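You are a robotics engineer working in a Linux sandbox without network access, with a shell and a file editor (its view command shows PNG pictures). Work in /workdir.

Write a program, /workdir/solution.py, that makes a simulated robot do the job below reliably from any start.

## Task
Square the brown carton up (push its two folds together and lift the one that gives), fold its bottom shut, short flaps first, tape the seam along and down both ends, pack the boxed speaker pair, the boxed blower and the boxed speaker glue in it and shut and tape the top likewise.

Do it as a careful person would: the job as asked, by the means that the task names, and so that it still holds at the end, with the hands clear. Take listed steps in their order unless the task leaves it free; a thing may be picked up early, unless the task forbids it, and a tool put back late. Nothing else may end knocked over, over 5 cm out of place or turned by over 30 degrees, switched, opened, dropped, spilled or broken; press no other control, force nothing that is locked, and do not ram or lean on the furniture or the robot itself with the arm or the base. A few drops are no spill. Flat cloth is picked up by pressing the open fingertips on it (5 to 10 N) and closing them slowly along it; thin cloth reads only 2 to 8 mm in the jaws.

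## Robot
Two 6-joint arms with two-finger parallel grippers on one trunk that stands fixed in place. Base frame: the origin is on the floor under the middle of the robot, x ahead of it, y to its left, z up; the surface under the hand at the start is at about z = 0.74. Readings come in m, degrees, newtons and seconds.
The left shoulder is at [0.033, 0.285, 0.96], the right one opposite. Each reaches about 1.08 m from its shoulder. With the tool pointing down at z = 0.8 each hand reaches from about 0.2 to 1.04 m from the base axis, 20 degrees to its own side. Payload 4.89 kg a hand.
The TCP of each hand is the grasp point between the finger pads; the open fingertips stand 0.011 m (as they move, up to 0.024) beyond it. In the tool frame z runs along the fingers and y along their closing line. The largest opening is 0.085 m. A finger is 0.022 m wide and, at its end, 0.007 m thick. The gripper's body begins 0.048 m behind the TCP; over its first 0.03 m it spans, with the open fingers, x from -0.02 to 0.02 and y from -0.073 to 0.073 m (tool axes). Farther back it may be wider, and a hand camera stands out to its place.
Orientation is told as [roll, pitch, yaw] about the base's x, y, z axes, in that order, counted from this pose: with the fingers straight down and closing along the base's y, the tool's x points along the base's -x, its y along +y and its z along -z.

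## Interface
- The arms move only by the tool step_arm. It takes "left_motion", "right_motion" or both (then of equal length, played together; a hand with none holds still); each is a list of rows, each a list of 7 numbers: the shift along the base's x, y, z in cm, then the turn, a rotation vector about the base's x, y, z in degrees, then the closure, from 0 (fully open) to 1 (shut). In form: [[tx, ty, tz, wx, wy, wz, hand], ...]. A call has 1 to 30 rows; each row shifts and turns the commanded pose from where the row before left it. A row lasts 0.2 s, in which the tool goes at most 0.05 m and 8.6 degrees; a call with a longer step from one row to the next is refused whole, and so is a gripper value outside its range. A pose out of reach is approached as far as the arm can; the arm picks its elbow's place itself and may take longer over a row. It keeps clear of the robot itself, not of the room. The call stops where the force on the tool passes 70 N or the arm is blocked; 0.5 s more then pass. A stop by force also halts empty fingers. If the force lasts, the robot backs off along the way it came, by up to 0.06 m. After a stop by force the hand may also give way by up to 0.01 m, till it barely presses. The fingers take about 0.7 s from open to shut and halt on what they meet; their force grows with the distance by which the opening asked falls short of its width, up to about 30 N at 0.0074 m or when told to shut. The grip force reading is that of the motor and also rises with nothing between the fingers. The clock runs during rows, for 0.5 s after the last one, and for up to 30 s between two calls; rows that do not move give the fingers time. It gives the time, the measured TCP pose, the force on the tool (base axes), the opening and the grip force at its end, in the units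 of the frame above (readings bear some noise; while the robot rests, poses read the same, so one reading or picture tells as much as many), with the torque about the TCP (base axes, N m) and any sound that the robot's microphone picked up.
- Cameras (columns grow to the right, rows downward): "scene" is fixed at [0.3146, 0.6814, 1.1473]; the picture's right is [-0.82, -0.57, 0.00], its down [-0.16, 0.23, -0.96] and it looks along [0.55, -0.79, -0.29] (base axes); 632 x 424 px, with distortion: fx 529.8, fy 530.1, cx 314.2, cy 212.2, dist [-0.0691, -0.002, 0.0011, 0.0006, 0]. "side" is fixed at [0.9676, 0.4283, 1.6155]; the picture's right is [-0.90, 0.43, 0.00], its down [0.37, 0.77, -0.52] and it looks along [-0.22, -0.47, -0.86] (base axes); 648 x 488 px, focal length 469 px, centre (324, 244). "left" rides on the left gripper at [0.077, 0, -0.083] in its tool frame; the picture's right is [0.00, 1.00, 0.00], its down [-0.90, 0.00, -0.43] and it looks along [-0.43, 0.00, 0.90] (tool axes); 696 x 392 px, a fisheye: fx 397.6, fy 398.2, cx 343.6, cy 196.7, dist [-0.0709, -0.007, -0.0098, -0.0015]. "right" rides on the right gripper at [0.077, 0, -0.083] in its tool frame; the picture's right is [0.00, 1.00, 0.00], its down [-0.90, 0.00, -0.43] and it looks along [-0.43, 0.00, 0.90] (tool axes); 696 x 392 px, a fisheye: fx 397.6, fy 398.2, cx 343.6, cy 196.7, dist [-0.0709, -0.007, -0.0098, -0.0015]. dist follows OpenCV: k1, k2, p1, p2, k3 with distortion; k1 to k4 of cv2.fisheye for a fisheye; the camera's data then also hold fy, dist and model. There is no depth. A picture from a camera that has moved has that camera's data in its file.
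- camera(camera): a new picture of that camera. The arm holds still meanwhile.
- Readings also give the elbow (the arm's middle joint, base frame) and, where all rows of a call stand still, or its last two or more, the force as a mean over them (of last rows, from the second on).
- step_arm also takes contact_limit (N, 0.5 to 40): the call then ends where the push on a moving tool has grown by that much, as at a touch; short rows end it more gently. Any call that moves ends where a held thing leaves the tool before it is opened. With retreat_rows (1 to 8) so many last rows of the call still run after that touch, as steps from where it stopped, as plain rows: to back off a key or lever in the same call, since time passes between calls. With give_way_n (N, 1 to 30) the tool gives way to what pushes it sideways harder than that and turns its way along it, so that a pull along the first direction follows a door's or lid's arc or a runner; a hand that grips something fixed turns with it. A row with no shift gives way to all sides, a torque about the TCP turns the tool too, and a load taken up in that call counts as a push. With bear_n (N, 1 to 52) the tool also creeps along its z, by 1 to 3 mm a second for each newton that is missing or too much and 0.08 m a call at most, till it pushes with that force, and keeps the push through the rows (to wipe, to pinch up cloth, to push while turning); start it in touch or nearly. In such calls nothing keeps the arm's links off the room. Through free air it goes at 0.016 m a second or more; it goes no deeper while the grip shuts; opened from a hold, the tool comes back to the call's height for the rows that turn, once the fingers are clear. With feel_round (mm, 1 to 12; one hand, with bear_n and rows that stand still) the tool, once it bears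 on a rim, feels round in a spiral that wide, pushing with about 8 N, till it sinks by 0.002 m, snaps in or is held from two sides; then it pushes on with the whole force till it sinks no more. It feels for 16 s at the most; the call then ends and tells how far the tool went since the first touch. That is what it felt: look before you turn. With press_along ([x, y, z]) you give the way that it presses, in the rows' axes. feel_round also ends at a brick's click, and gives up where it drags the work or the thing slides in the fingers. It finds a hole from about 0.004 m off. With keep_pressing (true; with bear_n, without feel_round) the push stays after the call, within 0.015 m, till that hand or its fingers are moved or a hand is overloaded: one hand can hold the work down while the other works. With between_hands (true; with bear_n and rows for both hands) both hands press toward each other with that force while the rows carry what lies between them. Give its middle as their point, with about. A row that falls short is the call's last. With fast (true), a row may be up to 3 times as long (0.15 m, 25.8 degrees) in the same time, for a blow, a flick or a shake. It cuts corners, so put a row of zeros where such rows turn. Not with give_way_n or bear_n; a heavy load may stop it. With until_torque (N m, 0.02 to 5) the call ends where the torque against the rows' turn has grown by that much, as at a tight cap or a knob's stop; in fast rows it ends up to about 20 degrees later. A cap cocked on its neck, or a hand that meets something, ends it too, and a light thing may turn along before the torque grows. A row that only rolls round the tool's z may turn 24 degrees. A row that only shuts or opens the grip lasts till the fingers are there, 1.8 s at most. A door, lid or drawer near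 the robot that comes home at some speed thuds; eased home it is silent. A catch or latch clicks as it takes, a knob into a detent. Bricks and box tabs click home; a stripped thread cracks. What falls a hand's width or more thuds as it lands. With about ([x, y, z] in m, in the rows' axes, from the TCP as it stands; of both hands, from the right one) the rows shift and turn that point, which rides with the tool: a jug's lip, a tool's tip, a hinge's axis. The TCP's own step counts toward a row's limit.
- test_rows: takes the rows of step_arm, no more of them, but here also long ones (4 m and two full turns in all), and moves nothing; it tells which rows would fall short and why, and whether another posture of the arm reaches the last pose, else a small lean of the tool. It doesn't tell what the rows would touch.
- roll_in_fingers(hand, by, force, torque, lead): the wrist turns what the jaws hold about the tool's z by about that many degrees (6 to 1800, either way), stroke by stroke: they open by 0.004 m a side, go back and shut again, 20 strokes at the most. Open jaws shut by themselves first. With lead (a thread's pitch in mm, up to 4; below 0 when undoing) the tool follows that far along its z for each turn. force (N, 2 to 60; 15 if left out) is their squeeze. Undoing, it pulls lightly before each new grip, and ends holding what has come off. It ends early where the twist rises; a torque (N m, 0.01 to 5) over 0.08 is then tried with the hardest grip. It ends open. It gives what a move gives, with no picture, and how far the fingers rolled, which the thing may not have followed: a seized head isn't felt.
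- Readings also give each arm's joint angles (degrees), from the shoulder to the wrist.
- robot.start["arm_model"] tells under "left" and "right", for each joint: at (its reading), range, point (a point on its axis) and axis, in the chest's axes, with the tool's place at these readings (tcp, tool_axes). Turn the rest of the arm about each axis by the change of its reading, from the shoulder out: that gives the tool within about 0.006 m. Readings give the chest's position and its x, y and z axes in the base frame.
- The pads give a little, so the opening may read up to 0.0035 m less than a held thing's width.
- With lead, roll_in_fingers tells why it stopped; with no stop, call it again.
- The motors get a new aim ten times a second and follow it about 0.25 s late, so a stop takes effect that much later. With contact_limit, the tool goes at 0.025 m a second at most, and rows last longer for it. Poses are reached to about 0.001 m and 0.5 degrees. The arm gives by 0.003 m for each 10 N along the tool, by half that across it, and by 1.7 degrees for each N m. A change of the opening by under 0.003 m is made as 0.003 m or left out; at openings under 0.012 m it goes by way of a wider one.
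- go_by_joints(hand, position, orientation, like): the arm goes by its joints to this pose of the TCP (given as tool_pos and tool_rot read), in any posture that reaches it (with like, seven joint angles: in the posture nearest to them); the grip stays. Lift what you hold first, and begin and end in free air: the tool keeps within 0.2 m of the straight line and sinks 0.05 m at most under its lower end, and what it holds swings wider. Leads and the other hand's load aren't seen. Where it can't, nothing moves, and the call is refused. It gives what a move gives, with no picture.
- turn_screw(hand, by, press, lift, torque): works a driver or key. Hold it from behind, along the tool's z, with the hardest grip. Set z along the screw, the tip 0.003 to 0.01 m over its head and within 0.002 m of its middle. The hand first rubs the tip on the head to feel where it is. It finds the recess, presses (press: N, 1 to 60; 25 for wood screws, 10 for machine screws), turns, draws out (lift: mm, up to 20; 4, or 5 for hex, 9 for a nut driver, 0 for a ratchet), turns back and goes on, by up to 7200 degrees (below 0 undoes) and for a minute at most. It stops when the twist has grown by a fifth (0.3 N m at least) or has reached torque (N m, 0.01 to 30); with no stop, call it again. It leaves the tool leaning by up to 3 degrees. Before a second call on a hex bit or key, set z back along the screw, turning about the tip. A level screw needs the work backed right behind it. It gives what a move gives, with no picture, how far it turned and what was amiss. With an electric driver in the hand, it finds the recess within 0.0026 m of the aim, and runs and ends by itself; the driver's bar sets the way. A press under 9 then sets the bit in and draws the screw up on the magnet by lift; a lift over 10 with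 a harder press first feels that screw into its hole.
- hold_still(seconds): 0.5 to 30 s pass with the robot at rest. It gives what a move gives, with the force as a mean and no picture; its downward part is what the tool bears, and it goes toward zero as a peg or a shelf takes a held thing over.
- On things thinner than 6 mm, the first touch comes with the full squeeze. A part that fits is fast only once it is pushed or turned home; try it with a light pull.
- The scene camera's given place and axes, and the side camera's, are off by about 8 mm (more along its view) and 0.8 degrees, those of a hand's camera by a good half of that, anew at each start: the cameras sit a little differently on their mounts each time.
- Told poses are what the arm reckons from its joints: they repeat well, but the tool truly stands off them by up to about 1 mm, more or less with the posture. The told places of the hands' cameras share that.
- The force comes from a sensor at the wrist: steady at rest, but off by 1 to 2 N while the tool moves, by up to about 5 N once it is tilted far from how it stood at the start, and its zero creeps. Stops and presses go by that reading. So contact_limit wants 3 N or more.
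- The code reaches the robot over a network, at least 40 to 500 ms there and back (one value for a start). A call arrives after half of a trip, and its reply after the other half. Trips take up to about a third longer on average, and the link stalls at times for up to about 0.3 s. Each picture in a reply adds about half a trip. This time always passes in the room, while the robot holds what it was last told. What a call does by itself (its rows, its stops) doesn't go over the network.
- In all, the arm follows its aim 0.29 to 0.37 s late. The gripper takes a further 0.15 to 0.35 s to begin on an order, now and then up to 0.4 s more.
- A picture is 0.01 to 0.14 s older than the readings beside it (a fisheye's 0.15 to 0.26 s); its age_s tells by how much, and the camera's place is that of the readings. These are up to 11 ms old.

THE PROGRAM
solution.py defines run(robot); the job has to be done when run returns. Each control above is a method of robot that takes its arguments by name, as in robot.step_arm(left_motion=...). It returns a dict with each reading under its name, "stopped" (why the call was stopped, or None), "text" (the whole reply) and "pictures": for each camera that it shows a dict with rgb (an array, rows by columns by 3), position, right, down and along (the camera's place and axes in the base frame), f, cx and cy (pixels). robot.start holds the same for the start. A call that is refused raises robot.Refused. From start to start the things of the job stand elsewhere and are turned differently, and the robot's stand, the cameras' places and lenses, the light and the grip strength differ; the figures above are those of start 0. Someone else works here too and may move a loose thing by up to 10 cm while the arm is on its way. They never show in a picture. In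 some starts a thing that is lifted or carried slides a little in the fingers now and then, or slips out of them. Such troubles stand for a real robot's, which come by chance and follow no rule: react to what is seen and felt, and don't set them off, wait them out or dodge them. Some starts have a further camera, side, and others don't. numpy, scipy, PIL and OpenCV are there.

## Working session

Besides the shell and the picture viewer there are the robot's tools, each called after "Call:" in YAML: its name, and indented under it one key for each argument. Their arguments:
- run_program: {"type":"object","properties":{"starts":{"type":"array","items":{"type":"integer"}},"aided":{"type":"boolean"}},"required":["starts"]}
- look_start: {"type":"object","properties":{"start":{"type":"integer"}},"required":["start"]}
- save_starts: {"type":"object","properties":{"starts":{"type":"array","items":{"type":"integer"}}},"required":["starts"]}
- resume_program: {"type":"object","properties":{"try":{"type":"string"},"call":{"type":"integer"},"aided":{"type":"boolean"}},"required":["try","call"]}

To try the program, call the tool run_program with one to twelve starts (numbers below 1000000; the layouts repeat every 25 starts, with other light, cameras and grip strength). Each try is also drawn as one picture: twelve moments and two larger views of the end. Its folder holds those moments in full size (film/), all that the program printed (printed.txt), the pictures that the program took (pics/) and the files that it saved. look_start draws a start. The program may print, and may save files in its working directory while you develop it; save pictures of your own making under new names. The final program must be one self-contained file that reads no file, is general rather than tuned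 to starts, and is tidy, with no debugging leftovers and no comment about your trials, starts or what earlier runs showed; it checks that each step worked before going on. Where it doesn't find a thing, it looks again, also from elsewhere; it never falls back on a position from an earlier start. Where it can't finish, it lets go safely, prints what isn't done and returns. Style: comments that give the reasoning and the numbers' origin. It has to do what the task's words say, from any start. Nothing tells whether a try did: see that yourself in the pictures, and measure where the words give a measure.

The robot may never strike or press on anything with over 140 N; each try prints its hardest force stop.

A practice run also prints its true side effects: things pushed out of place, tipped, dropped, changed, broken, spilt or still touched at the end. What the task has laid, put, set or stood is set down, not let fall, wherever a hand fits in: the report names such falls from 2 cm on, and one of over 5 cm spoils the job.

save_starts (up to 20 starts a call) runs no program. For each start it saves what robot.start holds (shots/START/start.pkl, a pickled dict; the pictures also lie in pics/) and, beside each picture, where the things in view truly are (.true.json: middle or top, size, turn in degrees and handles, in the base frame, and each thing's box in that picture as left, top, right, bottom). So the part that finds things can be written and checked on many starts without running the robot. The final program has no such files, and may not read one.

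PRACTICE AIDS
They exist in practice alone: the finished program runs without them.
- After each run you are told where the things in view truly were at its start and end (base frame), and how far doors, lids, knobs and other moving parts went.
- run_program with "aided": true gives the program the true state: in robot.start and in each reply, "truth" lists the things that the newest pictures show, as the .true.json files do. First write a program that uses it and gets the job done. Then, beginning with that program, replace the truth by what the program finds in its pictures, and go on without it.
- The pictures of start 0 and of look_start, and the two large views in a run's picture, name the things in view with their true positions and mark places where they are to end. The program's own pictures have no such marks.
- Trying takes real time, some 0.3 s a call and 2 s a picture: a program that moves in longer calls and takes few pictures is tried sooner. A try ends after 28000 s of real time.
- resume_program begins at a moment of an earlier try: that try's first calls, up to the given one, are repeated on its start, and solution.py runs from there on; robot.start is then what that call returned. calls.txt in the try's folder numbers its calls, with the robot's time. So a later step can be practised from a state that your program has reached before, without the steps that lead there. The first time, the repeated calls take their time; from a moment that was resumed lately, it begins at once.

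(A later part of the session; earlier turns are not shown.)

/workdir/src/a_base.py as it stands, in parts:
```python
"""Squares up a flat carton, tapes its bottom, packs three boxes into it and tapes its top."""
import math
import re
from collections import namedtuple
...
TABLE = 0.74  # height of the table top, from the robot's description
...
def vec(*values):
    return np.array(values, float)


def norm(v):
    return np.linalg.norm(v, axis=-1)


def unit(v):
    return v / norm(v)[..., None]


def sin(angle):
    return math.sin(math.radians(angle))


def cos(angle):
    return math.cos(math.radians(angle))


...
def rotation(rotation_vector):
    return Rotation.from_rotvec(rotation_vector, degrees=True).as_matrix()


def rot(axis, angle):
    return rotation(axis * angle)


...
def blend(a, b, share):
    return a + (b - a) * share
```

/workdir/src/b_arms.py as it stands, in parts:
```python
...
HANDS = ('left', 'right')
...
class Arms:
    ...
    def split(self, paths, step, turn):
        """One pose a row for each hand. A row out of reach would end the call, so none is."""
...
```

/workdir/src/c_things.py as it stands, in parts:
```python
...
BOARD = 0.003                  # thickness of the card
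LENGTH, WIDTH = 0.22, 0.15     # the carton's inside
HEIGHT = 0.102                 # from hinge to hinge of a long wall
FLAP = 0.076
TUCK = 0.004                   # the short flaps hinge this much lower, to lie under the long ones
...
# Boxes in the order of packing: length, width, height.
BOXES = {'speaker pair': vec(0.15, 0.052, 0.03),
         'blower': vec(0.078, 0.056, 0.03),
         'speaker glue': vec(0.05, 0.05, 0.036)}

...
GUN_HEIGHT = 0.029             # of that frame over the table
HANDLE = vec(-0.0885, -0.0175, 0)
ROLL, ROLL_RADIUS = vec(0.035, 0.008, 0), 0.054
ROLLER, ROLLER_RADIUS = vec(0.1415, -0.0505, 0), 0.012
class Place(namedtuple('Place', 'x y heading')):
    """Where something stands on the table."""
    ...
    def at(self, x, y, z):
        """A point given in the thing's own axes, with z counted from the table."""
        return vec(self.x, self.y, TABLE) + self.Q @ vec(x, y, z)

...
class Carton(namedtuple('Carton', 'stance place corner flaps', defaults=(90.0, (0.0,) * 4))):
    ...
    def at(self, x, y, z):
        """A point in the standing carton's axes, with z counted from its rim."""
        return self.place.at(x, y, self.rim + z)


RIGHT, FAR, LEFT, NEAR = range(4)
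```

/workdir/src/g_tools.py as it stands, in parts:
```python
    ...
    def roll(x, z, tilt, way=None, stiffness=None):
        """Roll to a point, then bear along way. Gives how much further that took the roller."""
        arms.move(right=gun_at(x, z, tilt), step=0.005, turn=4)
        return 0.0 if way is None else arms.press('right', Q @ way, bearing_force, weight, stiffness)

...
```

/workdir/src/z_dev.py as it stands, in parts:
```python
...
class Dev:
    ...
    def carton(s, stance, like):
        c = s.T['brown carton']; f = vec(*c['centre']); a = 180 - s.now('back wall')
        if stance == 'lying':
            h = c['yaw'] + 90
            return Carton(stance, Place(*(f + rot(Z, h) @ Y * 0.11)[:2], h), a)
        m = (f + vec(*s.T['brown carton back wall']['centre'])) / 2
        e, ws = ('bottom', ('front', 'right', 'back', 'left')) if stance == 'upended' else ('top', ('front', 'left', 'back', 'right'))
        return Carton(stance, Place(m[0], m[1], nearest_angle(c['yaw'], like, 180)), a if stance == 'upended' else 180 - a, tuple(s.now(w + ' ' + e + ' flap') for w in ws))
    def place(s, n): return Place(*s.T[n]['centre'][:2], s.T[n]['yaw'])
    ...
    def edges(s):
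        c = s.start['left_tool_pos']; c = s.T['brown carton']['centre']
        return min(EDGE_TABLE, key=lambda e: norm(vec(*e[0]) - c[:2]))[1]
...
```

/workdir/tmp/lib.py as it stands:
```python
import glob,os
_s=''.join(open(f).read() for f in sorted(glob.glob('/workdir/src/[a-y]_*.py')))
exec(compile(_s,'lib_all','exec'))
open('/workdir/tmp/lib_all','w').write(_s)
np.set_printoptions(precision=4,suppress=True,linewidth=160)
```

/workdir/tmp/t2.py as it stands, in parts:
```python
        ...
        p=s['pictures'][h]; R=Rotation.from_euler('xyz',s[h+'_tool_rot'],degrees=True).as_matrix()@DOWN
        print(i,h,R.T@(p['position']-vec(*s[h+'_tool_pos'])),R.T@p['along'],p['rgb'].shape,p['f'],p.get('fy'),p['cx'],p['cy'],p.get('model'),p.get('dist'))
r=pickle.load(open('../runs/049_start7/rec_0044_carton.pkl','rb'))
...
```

View /workdir/tmp/s.png

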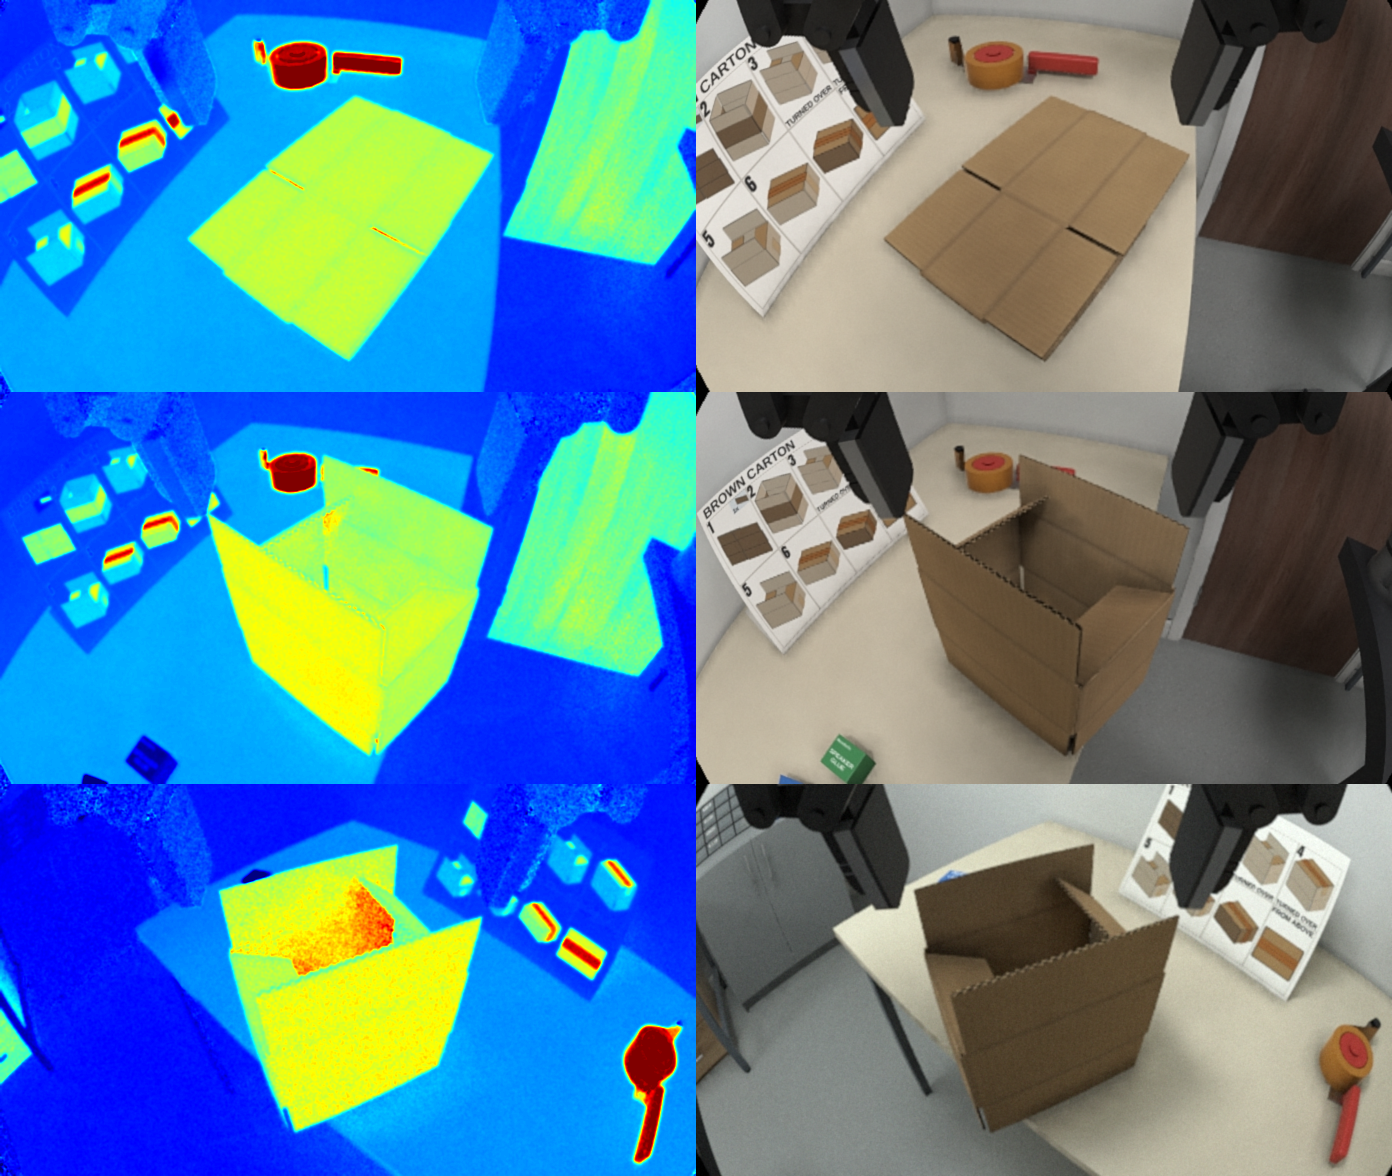

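```bash
cd /workdir && mv src/d_eyes0.py dev/d_eyes0.py && cat > src/d_see.py <<'E'
# ---------------------------------------------------------------------------------------------
# Seeing. A thing is a set of convex solids of one colour, and its outline is fitted to pictures.
# ---------------------------------------------------------------------------------------------

# A hand camera's place in the tool frame, and its right, down and along axes there.
CAMERA_AT = vec(0.077, 0, -0.083)
CAMERA_AXES = Rotation.from_matrix(np.column_stack([Y, (-0.903, 0, -0.43), (-0.43, 0, 0.903)])).as_matrix()

# Colours are told by tint: log(red / blue) and log(red / green), less the table's. Shade and the
# camera's colour cast drop out of that. Tape has the card's hue, only stronger.
TINTS = {'card': vec(0.33, 0.15), 'tape': vec(0.8, 0.36), 'handle': vec(1.1, 1.1),
         'speaker pair': vec(-0.79, -0.34), 'blower': vec(1.0, 0.48), 'speaker glue': vec(-0.27, -0.52)}

CUBE = np.array(list(itertools.product((0, 1), repeat=3)), float)


def block(corner, *edges):
    """The vertices of the block that three edges span from a corner."""
    return corner + CUBE @ np.array(edges)


def upright_block(middle, size):
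    return block(middle - size / 2, *np.diag(size))


def placed(place, solids):
    origin, Q = place.at(0, 0, 0), place.Q
    return [origin + solid @ Q.T for solid in solids]


def carton_solids(carton):
    """Four walls and eight flaps. The walls hinge on their inner faces, the flaps at mid-thickness."""
    along, across = LENGTH / 2 * X, WIDTH / 2 * vec(cos(carton.corner), sin(carton.corner), 0)
    corners = [-along - across, along - across, along + across, across - along]
    below = 90 if carton.stance == 'upright' else 0
    solids = []
    for k, (a, b) in enumerate(zip(corners, corners[1:] + corners[:1])):
        run = unit(b - a)
        out, half = vec(run[1], -run[0], 0), HEIGHT / 2 - (TUCK if k in (FAR, NEAR) else 0)
        solids.append(block(a - half * Z, b - a, BOARD * out, 2 * half * Z))
        for up, angle in ((Z, carton.flaps[k]), (-Z, below)):
            face = BOARD * (out * cos(angle) + up * sin(angle))
            hinge = a + 0.002 * run + BOARD / 2 * out + half * up
            solids.append(block(hinge - face / 2, b - a - 0.004 * run, face,
                                FLAP * (up * cos(angle) - out * sin(angle))))
    if carton.stance == 'lying':
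        return placed(carton.place, [(solid - corners[0]) @ np.array([-Y, Z, -X]) + BOARD * Z for solid in solids])
    return placed(carton.place, [solid + (carton.rim - HEIGHT / 2) * Z for solid in solids])


def box_solids(name, place, floor=0.0):
    return placed(place, [upright_block((floor + BOXES[name][2] / 2) * Z, BOXES[name])])


GUN_SOLIDS = [upright_block(HANDLE, HANDLE_SIZE),
              np.array([ROLL + vec(ROLL_RADIUS * cos(a), ROLL_RADIUS * sin(a), z)
                        for a in range(0, 360, 15) for z in (-TAPE_WIDTH / 2, TAPE_WIDTH / 2)])]


def gun_solids(place):
    return placed(place, [solid + GUN_HEIGHT * Z for solid in GUN_SOLIDS])


def inner_points(solids):
    """Points spread through solids, most of them just inside their edges."""
    points = np.vstack([blend((solid[:, None] + solid).reshape(-1, 3) / 2, solid.mean(0), 0.08)
                        for solid in (s[::1 if len(s) == 8 else 5] for s in solids)])
    cell = np.ptp(points, axis=0).max() / 12
    return points[np.unique((points / cell).round(), axis=0, return_index=True)[1]]


class Camera:
    """What is learnt about a hand camera: the table's tint in it, and how it truly sits on its mount."""

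    def __init__(self):
        self.table_tint = np.zeros(2)
        self.fault = np.zeros(6)  # shift (m) and turn (degrees), in its own axes


class Picture:
    def __init__(self, data, camera):
        self.camera = camera
        self.origin = vec(*data['position'])
        self.axes = Rotation.from_matrix(np.column_stack([data[k] for k in ('right', 'down', 'along')])).as_matrix()
        self.focal, self.centre, self.dist = vec(data['f'], data['fy']), vec(data['cx'], data['cy']), data['dist']
        light = np.log(cv2.GaussianBlur(data['rgb'].astype(np.float32), (0, 0), 0.8) + 4)
        self.brightness = light[..., 1]
        self.raw_tint = light[..., :1] - light[..., :0:-1]
        self.raw_tint[self.hidden()] = np.nan
        self.likenesses = {}

    def hidden(self):
        """Where the hand's own open fingers are, and the lens's dark corners."""
        rows, columns = np.indices(self.brightness.shape)
        mask = (np.hypot(columns - self.centre[0], rows - self.centre[1]) > 0.94 * self.focal[0]).astype(np.uint8)
        for side in (1, -1):
            for corner, size in (((-0.013, 0.039, -0.04), (0.026, 0.024, 0.055)),
                                 ((-0.02, 0.025, -0.06), (0.04, 0.053, 0.04))):
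                seen = (block(vec(*corner), *np.diag(size)) * vec(1, side, 1) - CAMERA_AT) @ CAMERA_AXES
                cv2.fillConvexPoly(mask, cv2.convexHull(self.project(seen).round().astype(np.int32)), 1)
        return mask > 0

    def project(self, seen):
        """Pixels of points given in the camera's axes, by OpenCV's fisheye model."""
        radius = np.hypot(seen[..., 0], seen[..., 1]) + 1e-12
        angle = np.arctan2(radius, seen[..., 2])
        bent = angle * np.polyval([*self.dist[::-1], 1], np.minimum(angle ** 2, 1.6))
        return seen[..., :2] * (bent / radius)[..., None] * self.focal + self.centre

    def pixels(self, points, fault=None):
        fault = self.camera.fault if fault is None else fault
        return self.project(((points - self.origin) @ self.axes - fault[:3]) @ rotation(fault[3:]))

    def likeness(self, colours):
        """For each pixel, from -1 to 1, whether it has one of the colours; not a number if hidden."""
        if colours not in self.likenesses:
            tint, maps = self.raw_tint - self.camera.table_tint, []
            for colour in colours:
                pure = TINTS[colour] / (TINTS[colour] @ TINTS[colour])
                strength, off_hue = tint @ pure, np.abs(tint @ vec(-pure[1], pure[0]))
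                maps.append(np.clip(np.minimum(4 * (strength - 0.55), 10 * (0.15 + 0.15 * strength - off_hue)), -1, 1))
            self.likenesses[colours] = np.max(maps, axis=0).astype(np.float32)
        return self.likenesses[colours]

    @staticmethod
    def sample(image, pixels):
        """An image's values at a table of pixels."""
        return cv2.remap(image, pixels.astype(np.float32), None, cv2.INTER_LINEAR, borderValue=(np.nan,) * 3)

    def outline(self, solids):
        """The solids' contours: the mask that they cover, and points along them about 5 pixels apart.

        A point is given as two vertices and the share of the way between them.
        """
        vertices = np.vstack(solids)
        rays, pixels = vertices - self.origin, self.pixels(vertices)
        ahead = unit(rays.mean(0))
        right = unit(np.cross(self.axes[:, 1], ahead))
        flat = rays @ np.column_stack([right, np.cross(ahead, right)]) / np.maximum(rays @ ahead, 0.01)[:, None]
        cover, contours, first = np.zeros(self.brightness.shape, np.float32), [], 0
        for solid in solids:
            hull = first + cv2.convexHull(flat[first:first + len(solid)].astype(np.float32), returnPoints=False)[:, 0]
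            following = np.roll(hull, -1)
            counts = 1 + (norm(pixels[following] - pixels[hull]) / 5).astype(int)
            shares = np.concatenate([np.arange(count) / count for count in counts])
            contours.append((hull.repeat(counts), following.repeat(counts), shares[:, None]))
            polygon = self.pixels(points_of(vertices, contours[-1]))
            cv2.fillPoly(cover, [(8 * polygon).round().astype(np.int32)], 1, shift=3)
            first += len(solid)
        return cover, [np.concatenate(part) for part in zip(*contours)]

    def find_edges(self, solids, colours, reach):
        """Seek the edge of the colours up to reach pixels to either side of the solids' silhouette.

        Gives the silhouette's points that are in view, their outward normals, and how far out the
        edge lies from each (not a number where there is none).
        """
        vertices, (cover, (i, j, share)) = np.vstack(solids), self.outline(solids)
        pixels = self.pixels(points_of(vertices, (i, j, share)))
        normals = (self.pixels(points_of(vertices, (i, j, share + 0.01))) - pixels)[:, ::-1] * (1, -1)
        normals /= norm(normals)[:, None] + 1e-12

        def across(image, offsets):
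            return self.sample(image, pixels[:, None] + normals[:, None] * np.reshape(offsets, (-1, 1)))

        offsets = np.arange(-reach, reach + 0.1, 0.5)
        likeness = self.likeness(colours)
        step = across(likeness, offsets - 2.5) - across(likeness, offsets + 2.5)
        sharpness = norm(across(self.raw_tint, offsets - 1) - across(self.raw_tint, offsets + 1))
        merit = np.nan_to_num((step > 1) * sharpness) * np.exp(-(offsets / reach) ** 2 / 2)
        found = np.where(merit.max(1) > 0, offsets[merit.argmax(1)], np.nan)
        free = (across(cover, (-3, 2.5, 5)).round() == (1, 0, 0)).all(1) & np.isfinite(step[:, len(offsets) // 2])
        return (i[free], j[free], share[free]), normals[free], found[free]


def points_of(vertices, contour):
    i, j, share = contour
    return blend(vertices[i], vertices[j], share)


def overlap(pictures, solids, colours):
    """How many more pixels of the colours than of others the solids cover."""
    return sum(np.nansum(picture.outline(solids)[0] * picture.likeness(colours)) for picture in pictures)


def fill(pictures, points, colours):
    """For each row of points, how well they fall on the colours in the pictures (at best 1)."""
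    return np.mean([np.nan_to_num(picture.sample(picture.likeness(colours), picture.pixels(points))).mean(1)
                    for picture in pictures], axis=0)


def search(pictures, points, colours, spots, headings):
    """Places for a thing, best first and well apart. points: inside it, when it is at the origin."""
    spots = np.column_stack([spots, np.zeros(len(spots))])
    middle, scores = points.mean(0), []
    for heading in headings:
        turned = points @ rot(Z, heading).T
        likely = fill(pictures, spots[:, None] + turned[::max(1, len(points) // 6)], colours)
        for spot in np.argsort(-likely)[:60].reshape(1, -1):
            scores += zip(fill(pictures, spots[spot, None] + turned, colours), spots[spot], [heading] * len(spot))
    chosen = []
    for score, spot, heading in sorted(scores, key=lambda entry: -entry[0]):
        centre = spot + rot(Z, heading) @ middle
        if all(norm(centre - other) > 0.05 for other in chosen):
            chosen.append(centre)
            yield Place(spot[0], spot[1], heading)


Fit = namedtuple('Fit', 'values match points')  # match: the share of the points in view that lie on an edge


def fit(pictures, solids_of, values, spreads, colours, cameras=()):
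    """Adjust values until the silhouette of solids_of(values) lies on the edges in the pictures.

    spreads tell how far off each value may be. The faults of the given cameras are adjusted along
    with them. So is one common swell of the outline, as blur moves an edge toward its darker side.
    """
    count = len(values)
    expected = np.concatenate([values, np.zeros(6 * len(cameras) + 1)])
    spreads = np.concatenate([spreads, ([0.004] * 3 + [0.45] * 3) * len(cameras), [0.5]])
    guess = np.concatenate([values, *[camera.fault for camera in cameras], [0]])
    for reach in (16, 12, 8, 6, 4, 3, 3):
        solids = solids_of(guess[:count])
        vertices = np.vstack(solids)
        nudged = [np.vstack(solids_of(guess[:count] + nudge)) for nudge in 0.01 * np.diag(spreads[:count])]
        slopes, misses = [], []
        for picture in pictures:
            contour, normals, found = picture.find_edges(solids, colours, reach)
            points = points_of(vertices, contour)
            pixels = picture.pixels(points)
            moved = [picture.pixels(points_of(other, contour)) for other in nudged]
            for camera in cameras:
                moved += [picture.pixels(points, camera.fault + nudge) if camera is picture.camera else pixels
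                          for nudge in 0.01 * np.diag(spreads[count:count + 6])]
            moved.append(pixels + 0.01 * spreads[-1] * normals)
            slopes.append(100 * ((np.array(moved) - pixels) * normals).sum(-1).T)
            misses.append(found - guess[-1])
        slopes, misses = np.vstack(slopes), np.nan_to_num(np.concatenate(misses), nan=99)
        change = np.zeros(len(guess))
        for _ in range(4):
            # Tukey's weights. Neighbouring points err alike, so each counts for a quarter.
            weights = np.maximum(0, 1 - ((misses - slopes @ change) / reach) ** 2) ** 2 / 4
            change = np.linalg.solve(slopes.T * weights @ slopes + np.eye(len(guess)),
                                     slopes.T @ (weights * misses) + (expected - guess) / spreads)
        guess = guess + change * spreads
        for camera, fault in zip(cameras, guess[count:-1].reshape(-1, 6)):
            camera.fault = fault
    on_edge = np.abs(misses - slopes @ change) < 2
    return Fit(guess[:count], on_edge.sum() / max(1, len(on_edge)), int(on_edge.sum()))


E
python - <<'E'
p='/workdir/src/a_base.py'; s=open(p).read()
s=s.replace("import math\n","import itertools\nimport math\n"); open(p,'w').write(s)
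p='/workdir/src/c_things.py'; s=open(p).read()
s=s.replace("HANDLE = vec(-0.0885, -0.0175, 0)\n","HANDLE, HANDLE_SIZE = vec(-0.0885, -0.0175, 0), vec(0.13, 0.022, 0.034)\n")
s=s.replace("ROLL, ROLL_RADIUS = vec(0.035, 0.008, 0), 0.054","ROLL, ROLL_RADIUS, TAPE_WIDTH = vec(0.035, 0.008, 0), 0.054, 0.048")
open(p,'w').write(s)
E
cat > tmp/vt.py <<'E'
from lib import *
import pickle,time
exec(open('/workdir/src/z_dev.py').read().split('class P(')[0])
class Tr(Dev):
    def __init__(s,T): s.T=T
def load(run): 
    out=[]
    for d in run.split('+'):
        out+=[(f,pickle.load(open(f,'rb'))) for f in sorted(glob.glob('/workdir/runs/%s/rec_*'%d))]
    return out
def draw(p,solids,colours,rgb):
    im=cv2.resize(rgb[...,::-1].copy(),None,fx=2,fy=2,interpolation=cv2.INTER_CUBIC)
    im[cv2.resize(np.isnan(p.raw_tint[...,0]).astype(np.uint8),None,fx=2,fy=2)>0,0]=140
    c,n,f=p.find_edges(solids,colours,3); px=p.pixels(points_of(np.vstack(solids),c))
    for q,ff in zip(px,f): cv2.circle(im,tuple((2*q+0.5).round().astype(int).tolist()),1,(0,255,0) if abs(ff)<2 else (0,0,255),-1)
    return im[::-1,::-1]
def table_tint(pics):
    g=np.stack(np.meshgrid(np.arange(0.68,1.0,0.005),np.arange(-0.6,0.3,0.005),[TABLE]),-1)[:,:,0]
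    t=np.vstack([p.sample(p.raw_tint,p.pixels(g)).reshape(-1,2) for p in pics]); b=np.concatenate([p.sample(p.brightness,p.pixels(g)).ravel() for p in pics])
    ok=np.isfinite(t[:,0]); t,b=t[ok],b[ok]
    return np.median(t[b>np.median(b)],0)
def setup(recs,n=7):
    cams={h:Camera() for h in HANDS}
    P=[[Picture(d,cams[h]) for h,d in r['pics'].items()] for f,r in recs[:6]]
    for h in HANDS: cams[h].table_tint=table_tint([p for ps in P[:2] for p in ps if p.camera is cams[h]])
    c=Tr(recs[5][1]['truth']).carton('lying',0)
    pics=[p for ps in P for p in ps]
    t=time.time()
    F=fit(pics,lambda v:carton_solids(c._replace(place=Place(*v),corner=2.4)),vec(*c.place)+vec(0.005,-0.005,2),[0.05,0.05,20],('card',),list(cams.values()))
    print('calib',F.values-vec(*c.place),'%.2f'%F.match,F.points,'%.1fs'%(time.time()-t),*[cams[h].fault*[1e3,1e3,1e3,1,1,1] for h in HANDS],sep=' ')
    return cams,P,c._replace(place=Place(*F.values),corner=2.4)
E
cat > tmp/t3.py <<'E'
from vt import *
for run in ('043_start24','048_start0','049_start0','048_start3','049_start3','048_start12','048_start7','049_start7'):
    recs=load(run); cams,P,c=setup(recs)
ims=[draw(P[i][j],carton_solids(c),('card',),list(recs[i][1]['pics'].values())[j]['rgb']) for i,j in ((2,0),(4,1))]
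cv2.imwrite('s.png',np.vstack(ims))
E
cd tmp && python t3.py
```

```text
calib [ 0.001  -0.0006 -0.1487] 0.98 2205 0.5s [-4.2276  1.3849 -5.5021 -0.1528 -0.2328 -0.444 ] [ 2.9147 -2.6371  2.0541 -0.3118 -0.1583 -0.346 ]
calib [ 0.0001 -0.0003  0.2216] 0.98 2022 0.5s [ 3.5946  0.1539  0.2002 -0.1922  0.1578 -0.0601] [ 5.0373 -3.9308  5.9006  0.3244 -0.4922 -0.0733]
calib [ 0.     -0.0003  0.2231] 0.98 2043 0.4s [ 3.5869  0.1659  0.1647 -0.2059  0.1874 -0.0398] [ 5.0279 -4.0328  5.8631  0.3082 -0.4758 -0.0823]
calib [ 0.002  -0.0005 -0.1327] 0.98 1918 0.5s [ 0.1793 -1.7186 -1.2093  0.2018  0.1714 -0.3658] [ 1.4286  0.2861 -5.6222 -0.3895 -0.5464  0.2591]
calib [ 0.002  -0.0004 -0.1228] 0.98 1910 0.4s [ 0.0687 -1.9107 -1.2253  0.2041  0.185  -0.3923] [ 1.374   0.2852 -5.5822 -0.4009 -0.5252  0.2323]
calib [ 0.0001  0.0005 -0.3713] 0.96 1868 0.4s [ 2.4816  0.2133  2.9821 -0.3966  0.2896  0.1275] [ 8.2596 -1.2986 -7.1237 -0.1794 -0.1646 -0.5659]
calib [ 0.0025 -0.0019 -0.412 ] 0.99 1825 0.4s [-1.6579  1.0134  1.4125 -0.1071  0.0458  0.1981] [-0.4816  0.7774  1.0847 -0.0066 -0.3015 -0.0481]
calib [ 0.0024 -0.0014 -0.3739] 0.98 1808 0.5s [-1.3784  0.9312  1.2977 -0.0595  0.0482  0.1546] [-0.0254  1.3676  1.0405  0.0343 -0.299  -0.0759]
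```

View /workdir/tmp/s.png

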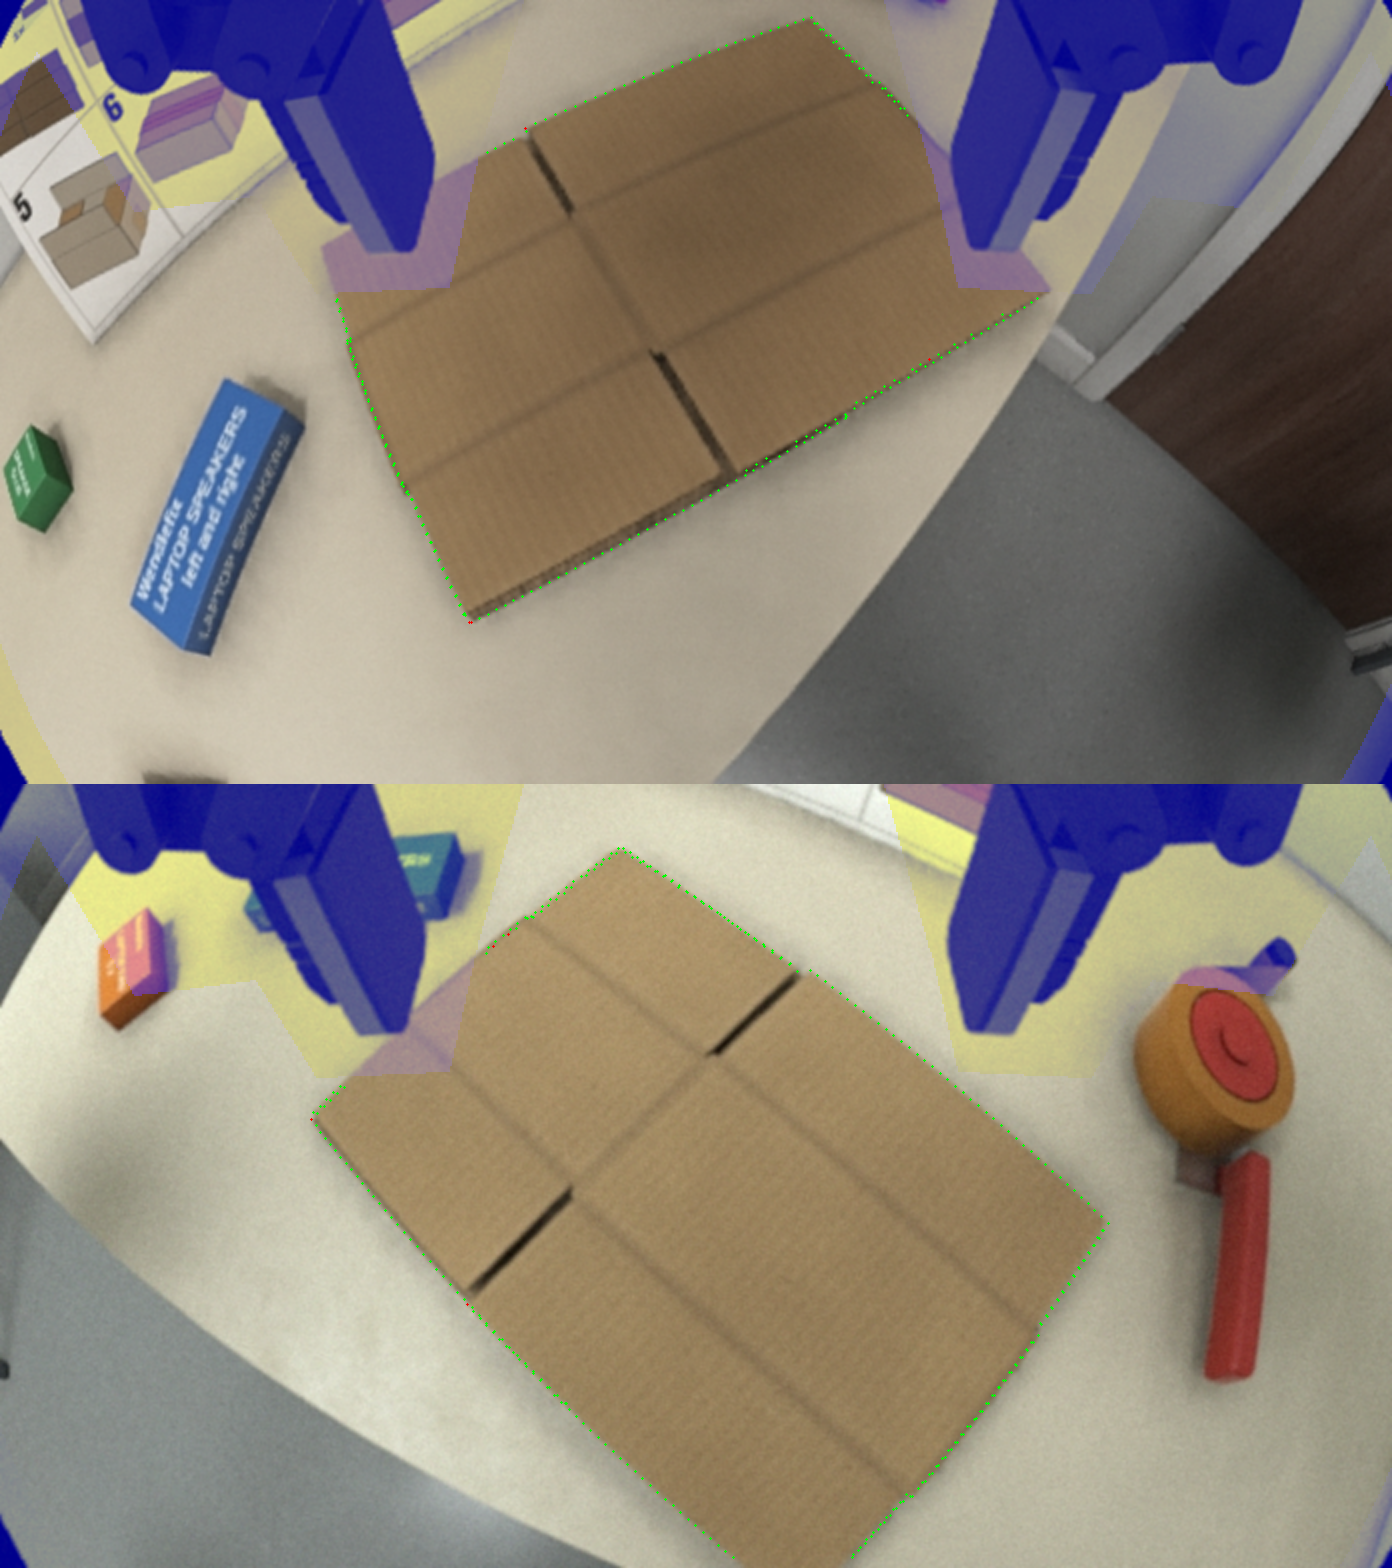

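```bash
cd /workdir; ls; wc -l src/*; cat src/a_base.py src/b_arms.py
```

```text
dev
pics
runs
shots
solution.py
src
start0
tmp
   67 src/a_base.py
  232 src/b_arms.py
   13 src/build.py
   65 src/c_things.py
  251 src/d_see.py
    0 src/edges.json
  188 src/f_fold.py
  202 src/g_tools.py
   78 src/h_plan.py
  112 src/i_job.py
   75 src/z_dev.py
 1283 total
"""Squares up a flat carton, tapes its bottom, packs three boxes into it and tapes its top."""
import itertools
import math
import re
from collections import namedtuple

import cv2
import numpy as np
from scipy.spatial.transform import Rotation

# ---------------------------------------------------------------------------------------------
# Geometry. Lengths are in metres, angles in degrees, forces in newtons.
# ---------------------------------------------------------------------------------------------

X, Y, Z = np.eye(3)
TABLE = 0.74  # height of the table top, from the robot's description


class Trouble(Exception):
    """A step did not go as planned. Whoever catches it looks again before going on."""


def vec(*values):
    return np.array(values, float)


def norm(v):
    return np.linalg.norm(v, axis=-1)


def unit(v):
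    return v / norm(v)[..., None]


def sin(angle):
    return math.sin(math.radians(angle))


def cos(angle):
    return math.cos(math.radians(angle))


def bearing(v):
    return math.degrees(math.atan2(v[1], v[0]))


def nearest_angle(angle, like, period):
    """The one of angle + k * period that lies nearest to like."""
    return (angle - like + period / 2) % period - period / 2 + like


def rotation(rotation_vector):
    return Rotation.from_rotvec(rotation_vector, degrees=True).as_matrix()


def rot(axis, angle):
    return rotation(axis * angle)


def turn_between(R0, R1):
    return Rotation.from_matrix(R1 @ R0.T).as_rotvec(degrees=True)


def blend(a, b, share):
    return a + (b - a) * share


# ---------------------------------------------------------------------------------------------
# The arms
# ---------------------------------------------------------------------------------------------

HANDS = ('left', 'right')
SIDE = {'left': 1, 'right': -1}
DOWN = np.diag([-1.0, 1.0, -1.0])  # tool axes at roll = pitch = yaw = 0
MIRROR = np.diag([1.0, -1.0, 1.0])
WIDE = 0.085                       # the largest opening
SHOULDER = vec(0.06, -0.42, 0.96)  # where the right arm's first two axes cross (arm_model)
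STRETCH = 0.805                    # upper arm and forearm add up to 0.817; keep a little in hand

# A pose of a hand: TCP, tool axes, opening, and the least number of rows to get there.
# What is left as None stays as it was.
Pose = namedtuple('Pose', 'p R width rows', defaults=(None, None, None, 1))


def tips(point, R, width, edge=0.0):
    """The pose that has the fingertips at point; edge picks a spot along their 22 mm width.

    The tips stand 11 mm beyond the TCP when open and swing out to 24.5 mm as they shut.
    """
    length = 0.0245 - 0.0135 * (width / WIDE) ** 2.2
    return Pose(point - R @ vec(edge, 0, length), R, width)


def raised(pose, height):
    return pose._replace(p=pose.p + height * Z)


def posture(hand, pose):
    """The arm's heading and three wrist angles at a pose, and the span from shoulder to wrist.

    From arm_model: the wrist's centre lies 0.242 behind the TCP and 0.134 beside the plane of the
    arm, and the forearm ends 0.1 short of it. The left arm is the mirror image of the right.
    """
    p, R = (MIRROR @ pose.p, MIRROR @ pose.R @ MIRROR) if hand == 'left' else pose[:2]
    wrist = p - 0.242 * R[:, 2] - SHOULDER
    heading = bearing(wrist) - math.degrees(math.asin(min(1, 0.134 / norm(wrist[:2]))))
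    ahead, beside = rot(Z, heading)[:, :2].T
    link = unit(np.cross(R[:, 2], beside))
    pitch = bearing((link @ ahead, -link[2]))
    swing = math.degrees(math.acos(R[:, 2] @ beside))
    spin = bearing((-link @ R[:, 0], np.cross(R[:, 0], link) @ R[:, 2]))
    forearm = wrist - 0.1 * link
    return vec(heading, pitch, swing, spin), math.hypot(forearm @ ahead, forearm[2])


def axes_of(hand, angles):
    """The tool axes that belong to the angles of posture()."""
    R = rot(Z, angles[0]) @ rot(Y, angles[1]) @ rot(X, 90 - angles[2]) @ DOWN @ rot(Z, angles[3])
    return MIRROR @ R @ MIRROR if hand == 'left' else R


def span(hand, pose):
    return posture(hand, pose)[1]


def outward(hand, point):
    """The level direction from a hand's shoulder to a point."""
    shoulder = MIRROR @ SHOULDER if hand == 'left' else SHOULDER
    return unit((point - shoulder) * vec(1, 1, 0))


def within_reach(hand, pose):
    """The pose, drawn toward the shoulder as far as is needed to reach it."""
    for _ in range(3):
        excess = span(hand, pose) - STRETCH
        if excess > 0:
            pose = pose._replace(p=pose.p - excess * outward(hand, pose.p))
    return pose


def between(hand, a, b, count):
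    """count poses from just after a up to b. Wide turns follow the joints, to stay in their range."""
    shares = np.arange(1, count + 1) / count
    turn = turn_between(a.R, b.R)
    first, last = posture(hand, a)[0], posture(hand, b)[0]
    if norm(turn) > 40 or abs(last[3] - first[3]) > 180:
        axes = [axes_of(hand, blend(first, last, k)) for k in shares]
    else:
        axes = [rotation(turn * k) @ a.R for k in shares]
    return [Pose(blend(a.p, b.p, k), R, b.width) for k, R in zip(shares, axes)]


def rows_needed(hand, a, b, step, turn):
    axes = [a.R] + [pose.R for pose in between(hand, a, b, 10)]
    angle = 10.3 * max(norm(turn_between(u, v)) for u, v in zip(axes, axes[1:]))
    return max(b.rows, math.ceil(norm(b.p - a.p) / step - 1e-6), math.ceil(angle / turn - 1e-6))


class Arms:
    """Moves the hands through absolute poses and keeps what they feel and hear."""

    def __init__(self, robot):
        self.robot = robot
        self.reading = robot.start
        self.aim = {hand: self.measured(hand)._replace(width=WIDE) for hand in HANDS}
        self.holding = set()  # the hands that carry something
        self.heard = ''

    def measured(self, hand):
        R = Rotation.from_euler('xyz', self.reading[hand + '_tool_rot'], degrees=True).as_matrix()
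        return Pose(vec(*self.reading[hand + '_tool_pos']), R @ DOWN, self.opening(hand))

    def opening(self, hand):
        return self.reading[hand + '_width']

    def force(self, hand):
        return vec(*self.reading[hand + '_wrist_force'])

    def adopt(self, hand):
        """Take the measured pose as the aim, as the robot does after a stop."""
        self.aim[hand] = self.measured(hand)._replace(width=self.aim[hand].width)

    def rest(self):
        """Stand still for a moment, so that poses and forces read steady."""
        self.reading = self.robot.hold_still(seconds=0.5)

    def move(self, left=None, right=None, step=0.04, turn=8.0, **options):
        """Move through poses, by at most step and turn a row. Tells whether a touch ended it.

        Paths of equal length are played in time with each other.
        """
        paths = {hand: [path] if isinstance(path, Pose) else path
                 for hand, path in zip(HANDS, (left, right)) if path}
        rows = self.split(paths, step, turn)
        while rows[next(iter(rows))]:
            idle = {hand: [self.aim[hand]] for hand in HANDS if hand not in rows}
            stopped, done = self.play({hand: poses[:30] for hand, poses in rows.items()}, options), 30
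            lost = re.search(r'row (\d+)(?: \((\w+) hand\))?: the held thing left', stopped or '')
            if lost and not self.holding & ({lost[2]} if lost[2] else set(rows)):
                # The robot takes a flap that springs off the fingers for a lost load. Go on, and
                # renew the other hand's push, which the stop has ended.
                if idle:
                    self.play(idle, {})
                rest = {hand: poses[min(int(lost[1]), len(poses)) - 1:] for hand, poses in rows.items()}
                rows, done = self.split(rest, step, turn), 0
            elif stopped and 'contact_limit' in options and 'changed by' in stopped:
                return True
            elif stopped:
                raise Trouble(stopped)
            rows = {hand: poses[done:] for hand, poses in rows.items()}
        return False

    def both(self, *pairs, **options):
        """Move both hands through pairs of poses, each given by hand."""
        return self.move(*([pair[hand] for pair in pairs] for hand in HANDS), **options)

    def one(self, hand, *poses, **options):
        return self.move(**{hand: list(poses)}, **options)

    def shift(self, hand, offset, **options):
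        return self.one(hand, Pose(self.aim[hand].p + offset), **options)

    def set_opening(self, hand, width):
        self.one(hand, Pose(width=width, rows=5))

    def split(self, paths, step, turn):
        """One pose a row for each hand. A row out of reach would end the call, so none is."""
        legs = {}
        for hand, path in paths.items():
            stops = [self.aim[hand]]
            for pose in path:
                filled = [old if new is None else new for old, new in zip(stops[-1], pose)]
                stops.append(within_reach(hand, Pose(*filled)))
                # Quick moves go through free air and may be cut short; slow ones may not.
                if step < 0.015 and norm(stops[-1].p - filled[0]) > 0.004:
                    raise Trouble(f'{filled[0].round(2)} is too far for the {hand} hand')
            legs[hand] = list(zip(stops, stops[1:]))
        counts = {hand: [max(1, rows_needed(hand, a, b, step, turn)) for a, b in legs[hand]] for hand in legs}
        if len({len(c) for c in counts.values()}) == 1:
            counts = dict.fromkeys(legs, np.max(list(counts.values()), axis=0))
        rows = {hand: [within_reach(hand, pose) for (a, b), count in zip(legs[hand], counts[hand])
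                       for pose in between(hand, a, b, count)] for hand in legs}
        longest = max(map(len, rows.values()))
        return {hand: poses + poses[-1:] * (longest - len(poses)) for hand, poses in rows.items()}

    def play(self, rows, options):
        """One call of step_arm. Gives the reason why it stopped, if it did."""
        motions = {}
        for hand, poses in rows.items():
            motions[hand + '_motion'] = [
                [float(v) for v in (*100 * (b.p - a.p), *turn_between(a.R, b.R), 1 - b.width / WIDE)]
                for a, b in zip([self.aim[hand]] + poses, poses)]
        self.reading = self.robot.step_arm(**motions, **options)
        self.heard += ' '.join(re.findall(r'heard: .*', self.reading['text']))
        stopped = self.reading['stopped']
        self.aim.update({hand: poses[-1] for hand, poses in rows.items()})
        for hand in HANDS:
            aim, there = self.aim[hand], self.measured(hand)
            if self.reading['stopped'] or 'bear_n' in options and hand in rows:
                self.adopt(hand)
            elif norm(there.p - aim.p) > 0.02 or norm(turn_between(there.R, aim.R)) > 10:
                self.adopt(hand)
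                stopped = f'the {hand} hand fell short of its aim'
        return stopped

    def press(self, hand, way, force, zero, stiffness=3300, most=0.02):
        """Move a hand along way until it pushes with that force. zero: its reading in free air.

        The stiffness (N/m) is the arm's own unless what it pushes on gives more.
        """
        gone, before = 0.0, np.inf
        for _ in range(12):
            missing = force + (self.force(hand) - zero) @ way
            if abs(missing) < max(1.2, 0.15 * force):
                return gone
            # While the force hardly grows, something soft is giving way: take longer steps.
            eager = 2 if 0.8 * before < missing else 1
            step, before = np.clip(eager * missing / stiffness, -0.005, 0.005), abs(missing)
            gone += step
            if gone > most:
                break
            self.shift(hand, step * way, step=0.003)
        if missing > force / 2:
            raise Trouble(f'the {hand} hand found nothing to press on')
        return gone

    def squeeze(self, poses_at, gap, across, force, zero, least=-0.012):
        """Narrow poses_at(gap) until the hands press toward each other with force. Gives the gap."""
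        while True:
            felt = (self.force('left') - self.force('right') - zero) @ across / 2
            if felt > 0.85 * force:
                return gap
            # Each arm gives 0.15 mm a newton across the tool.
            gap -= np.clip((force - felt) * 0.00016, 0.0005, 0.004)
            if gap < least:
                raise Trouble('nothing lies between the hands')
            self.both(poses_at(gap), step=0.002)
```

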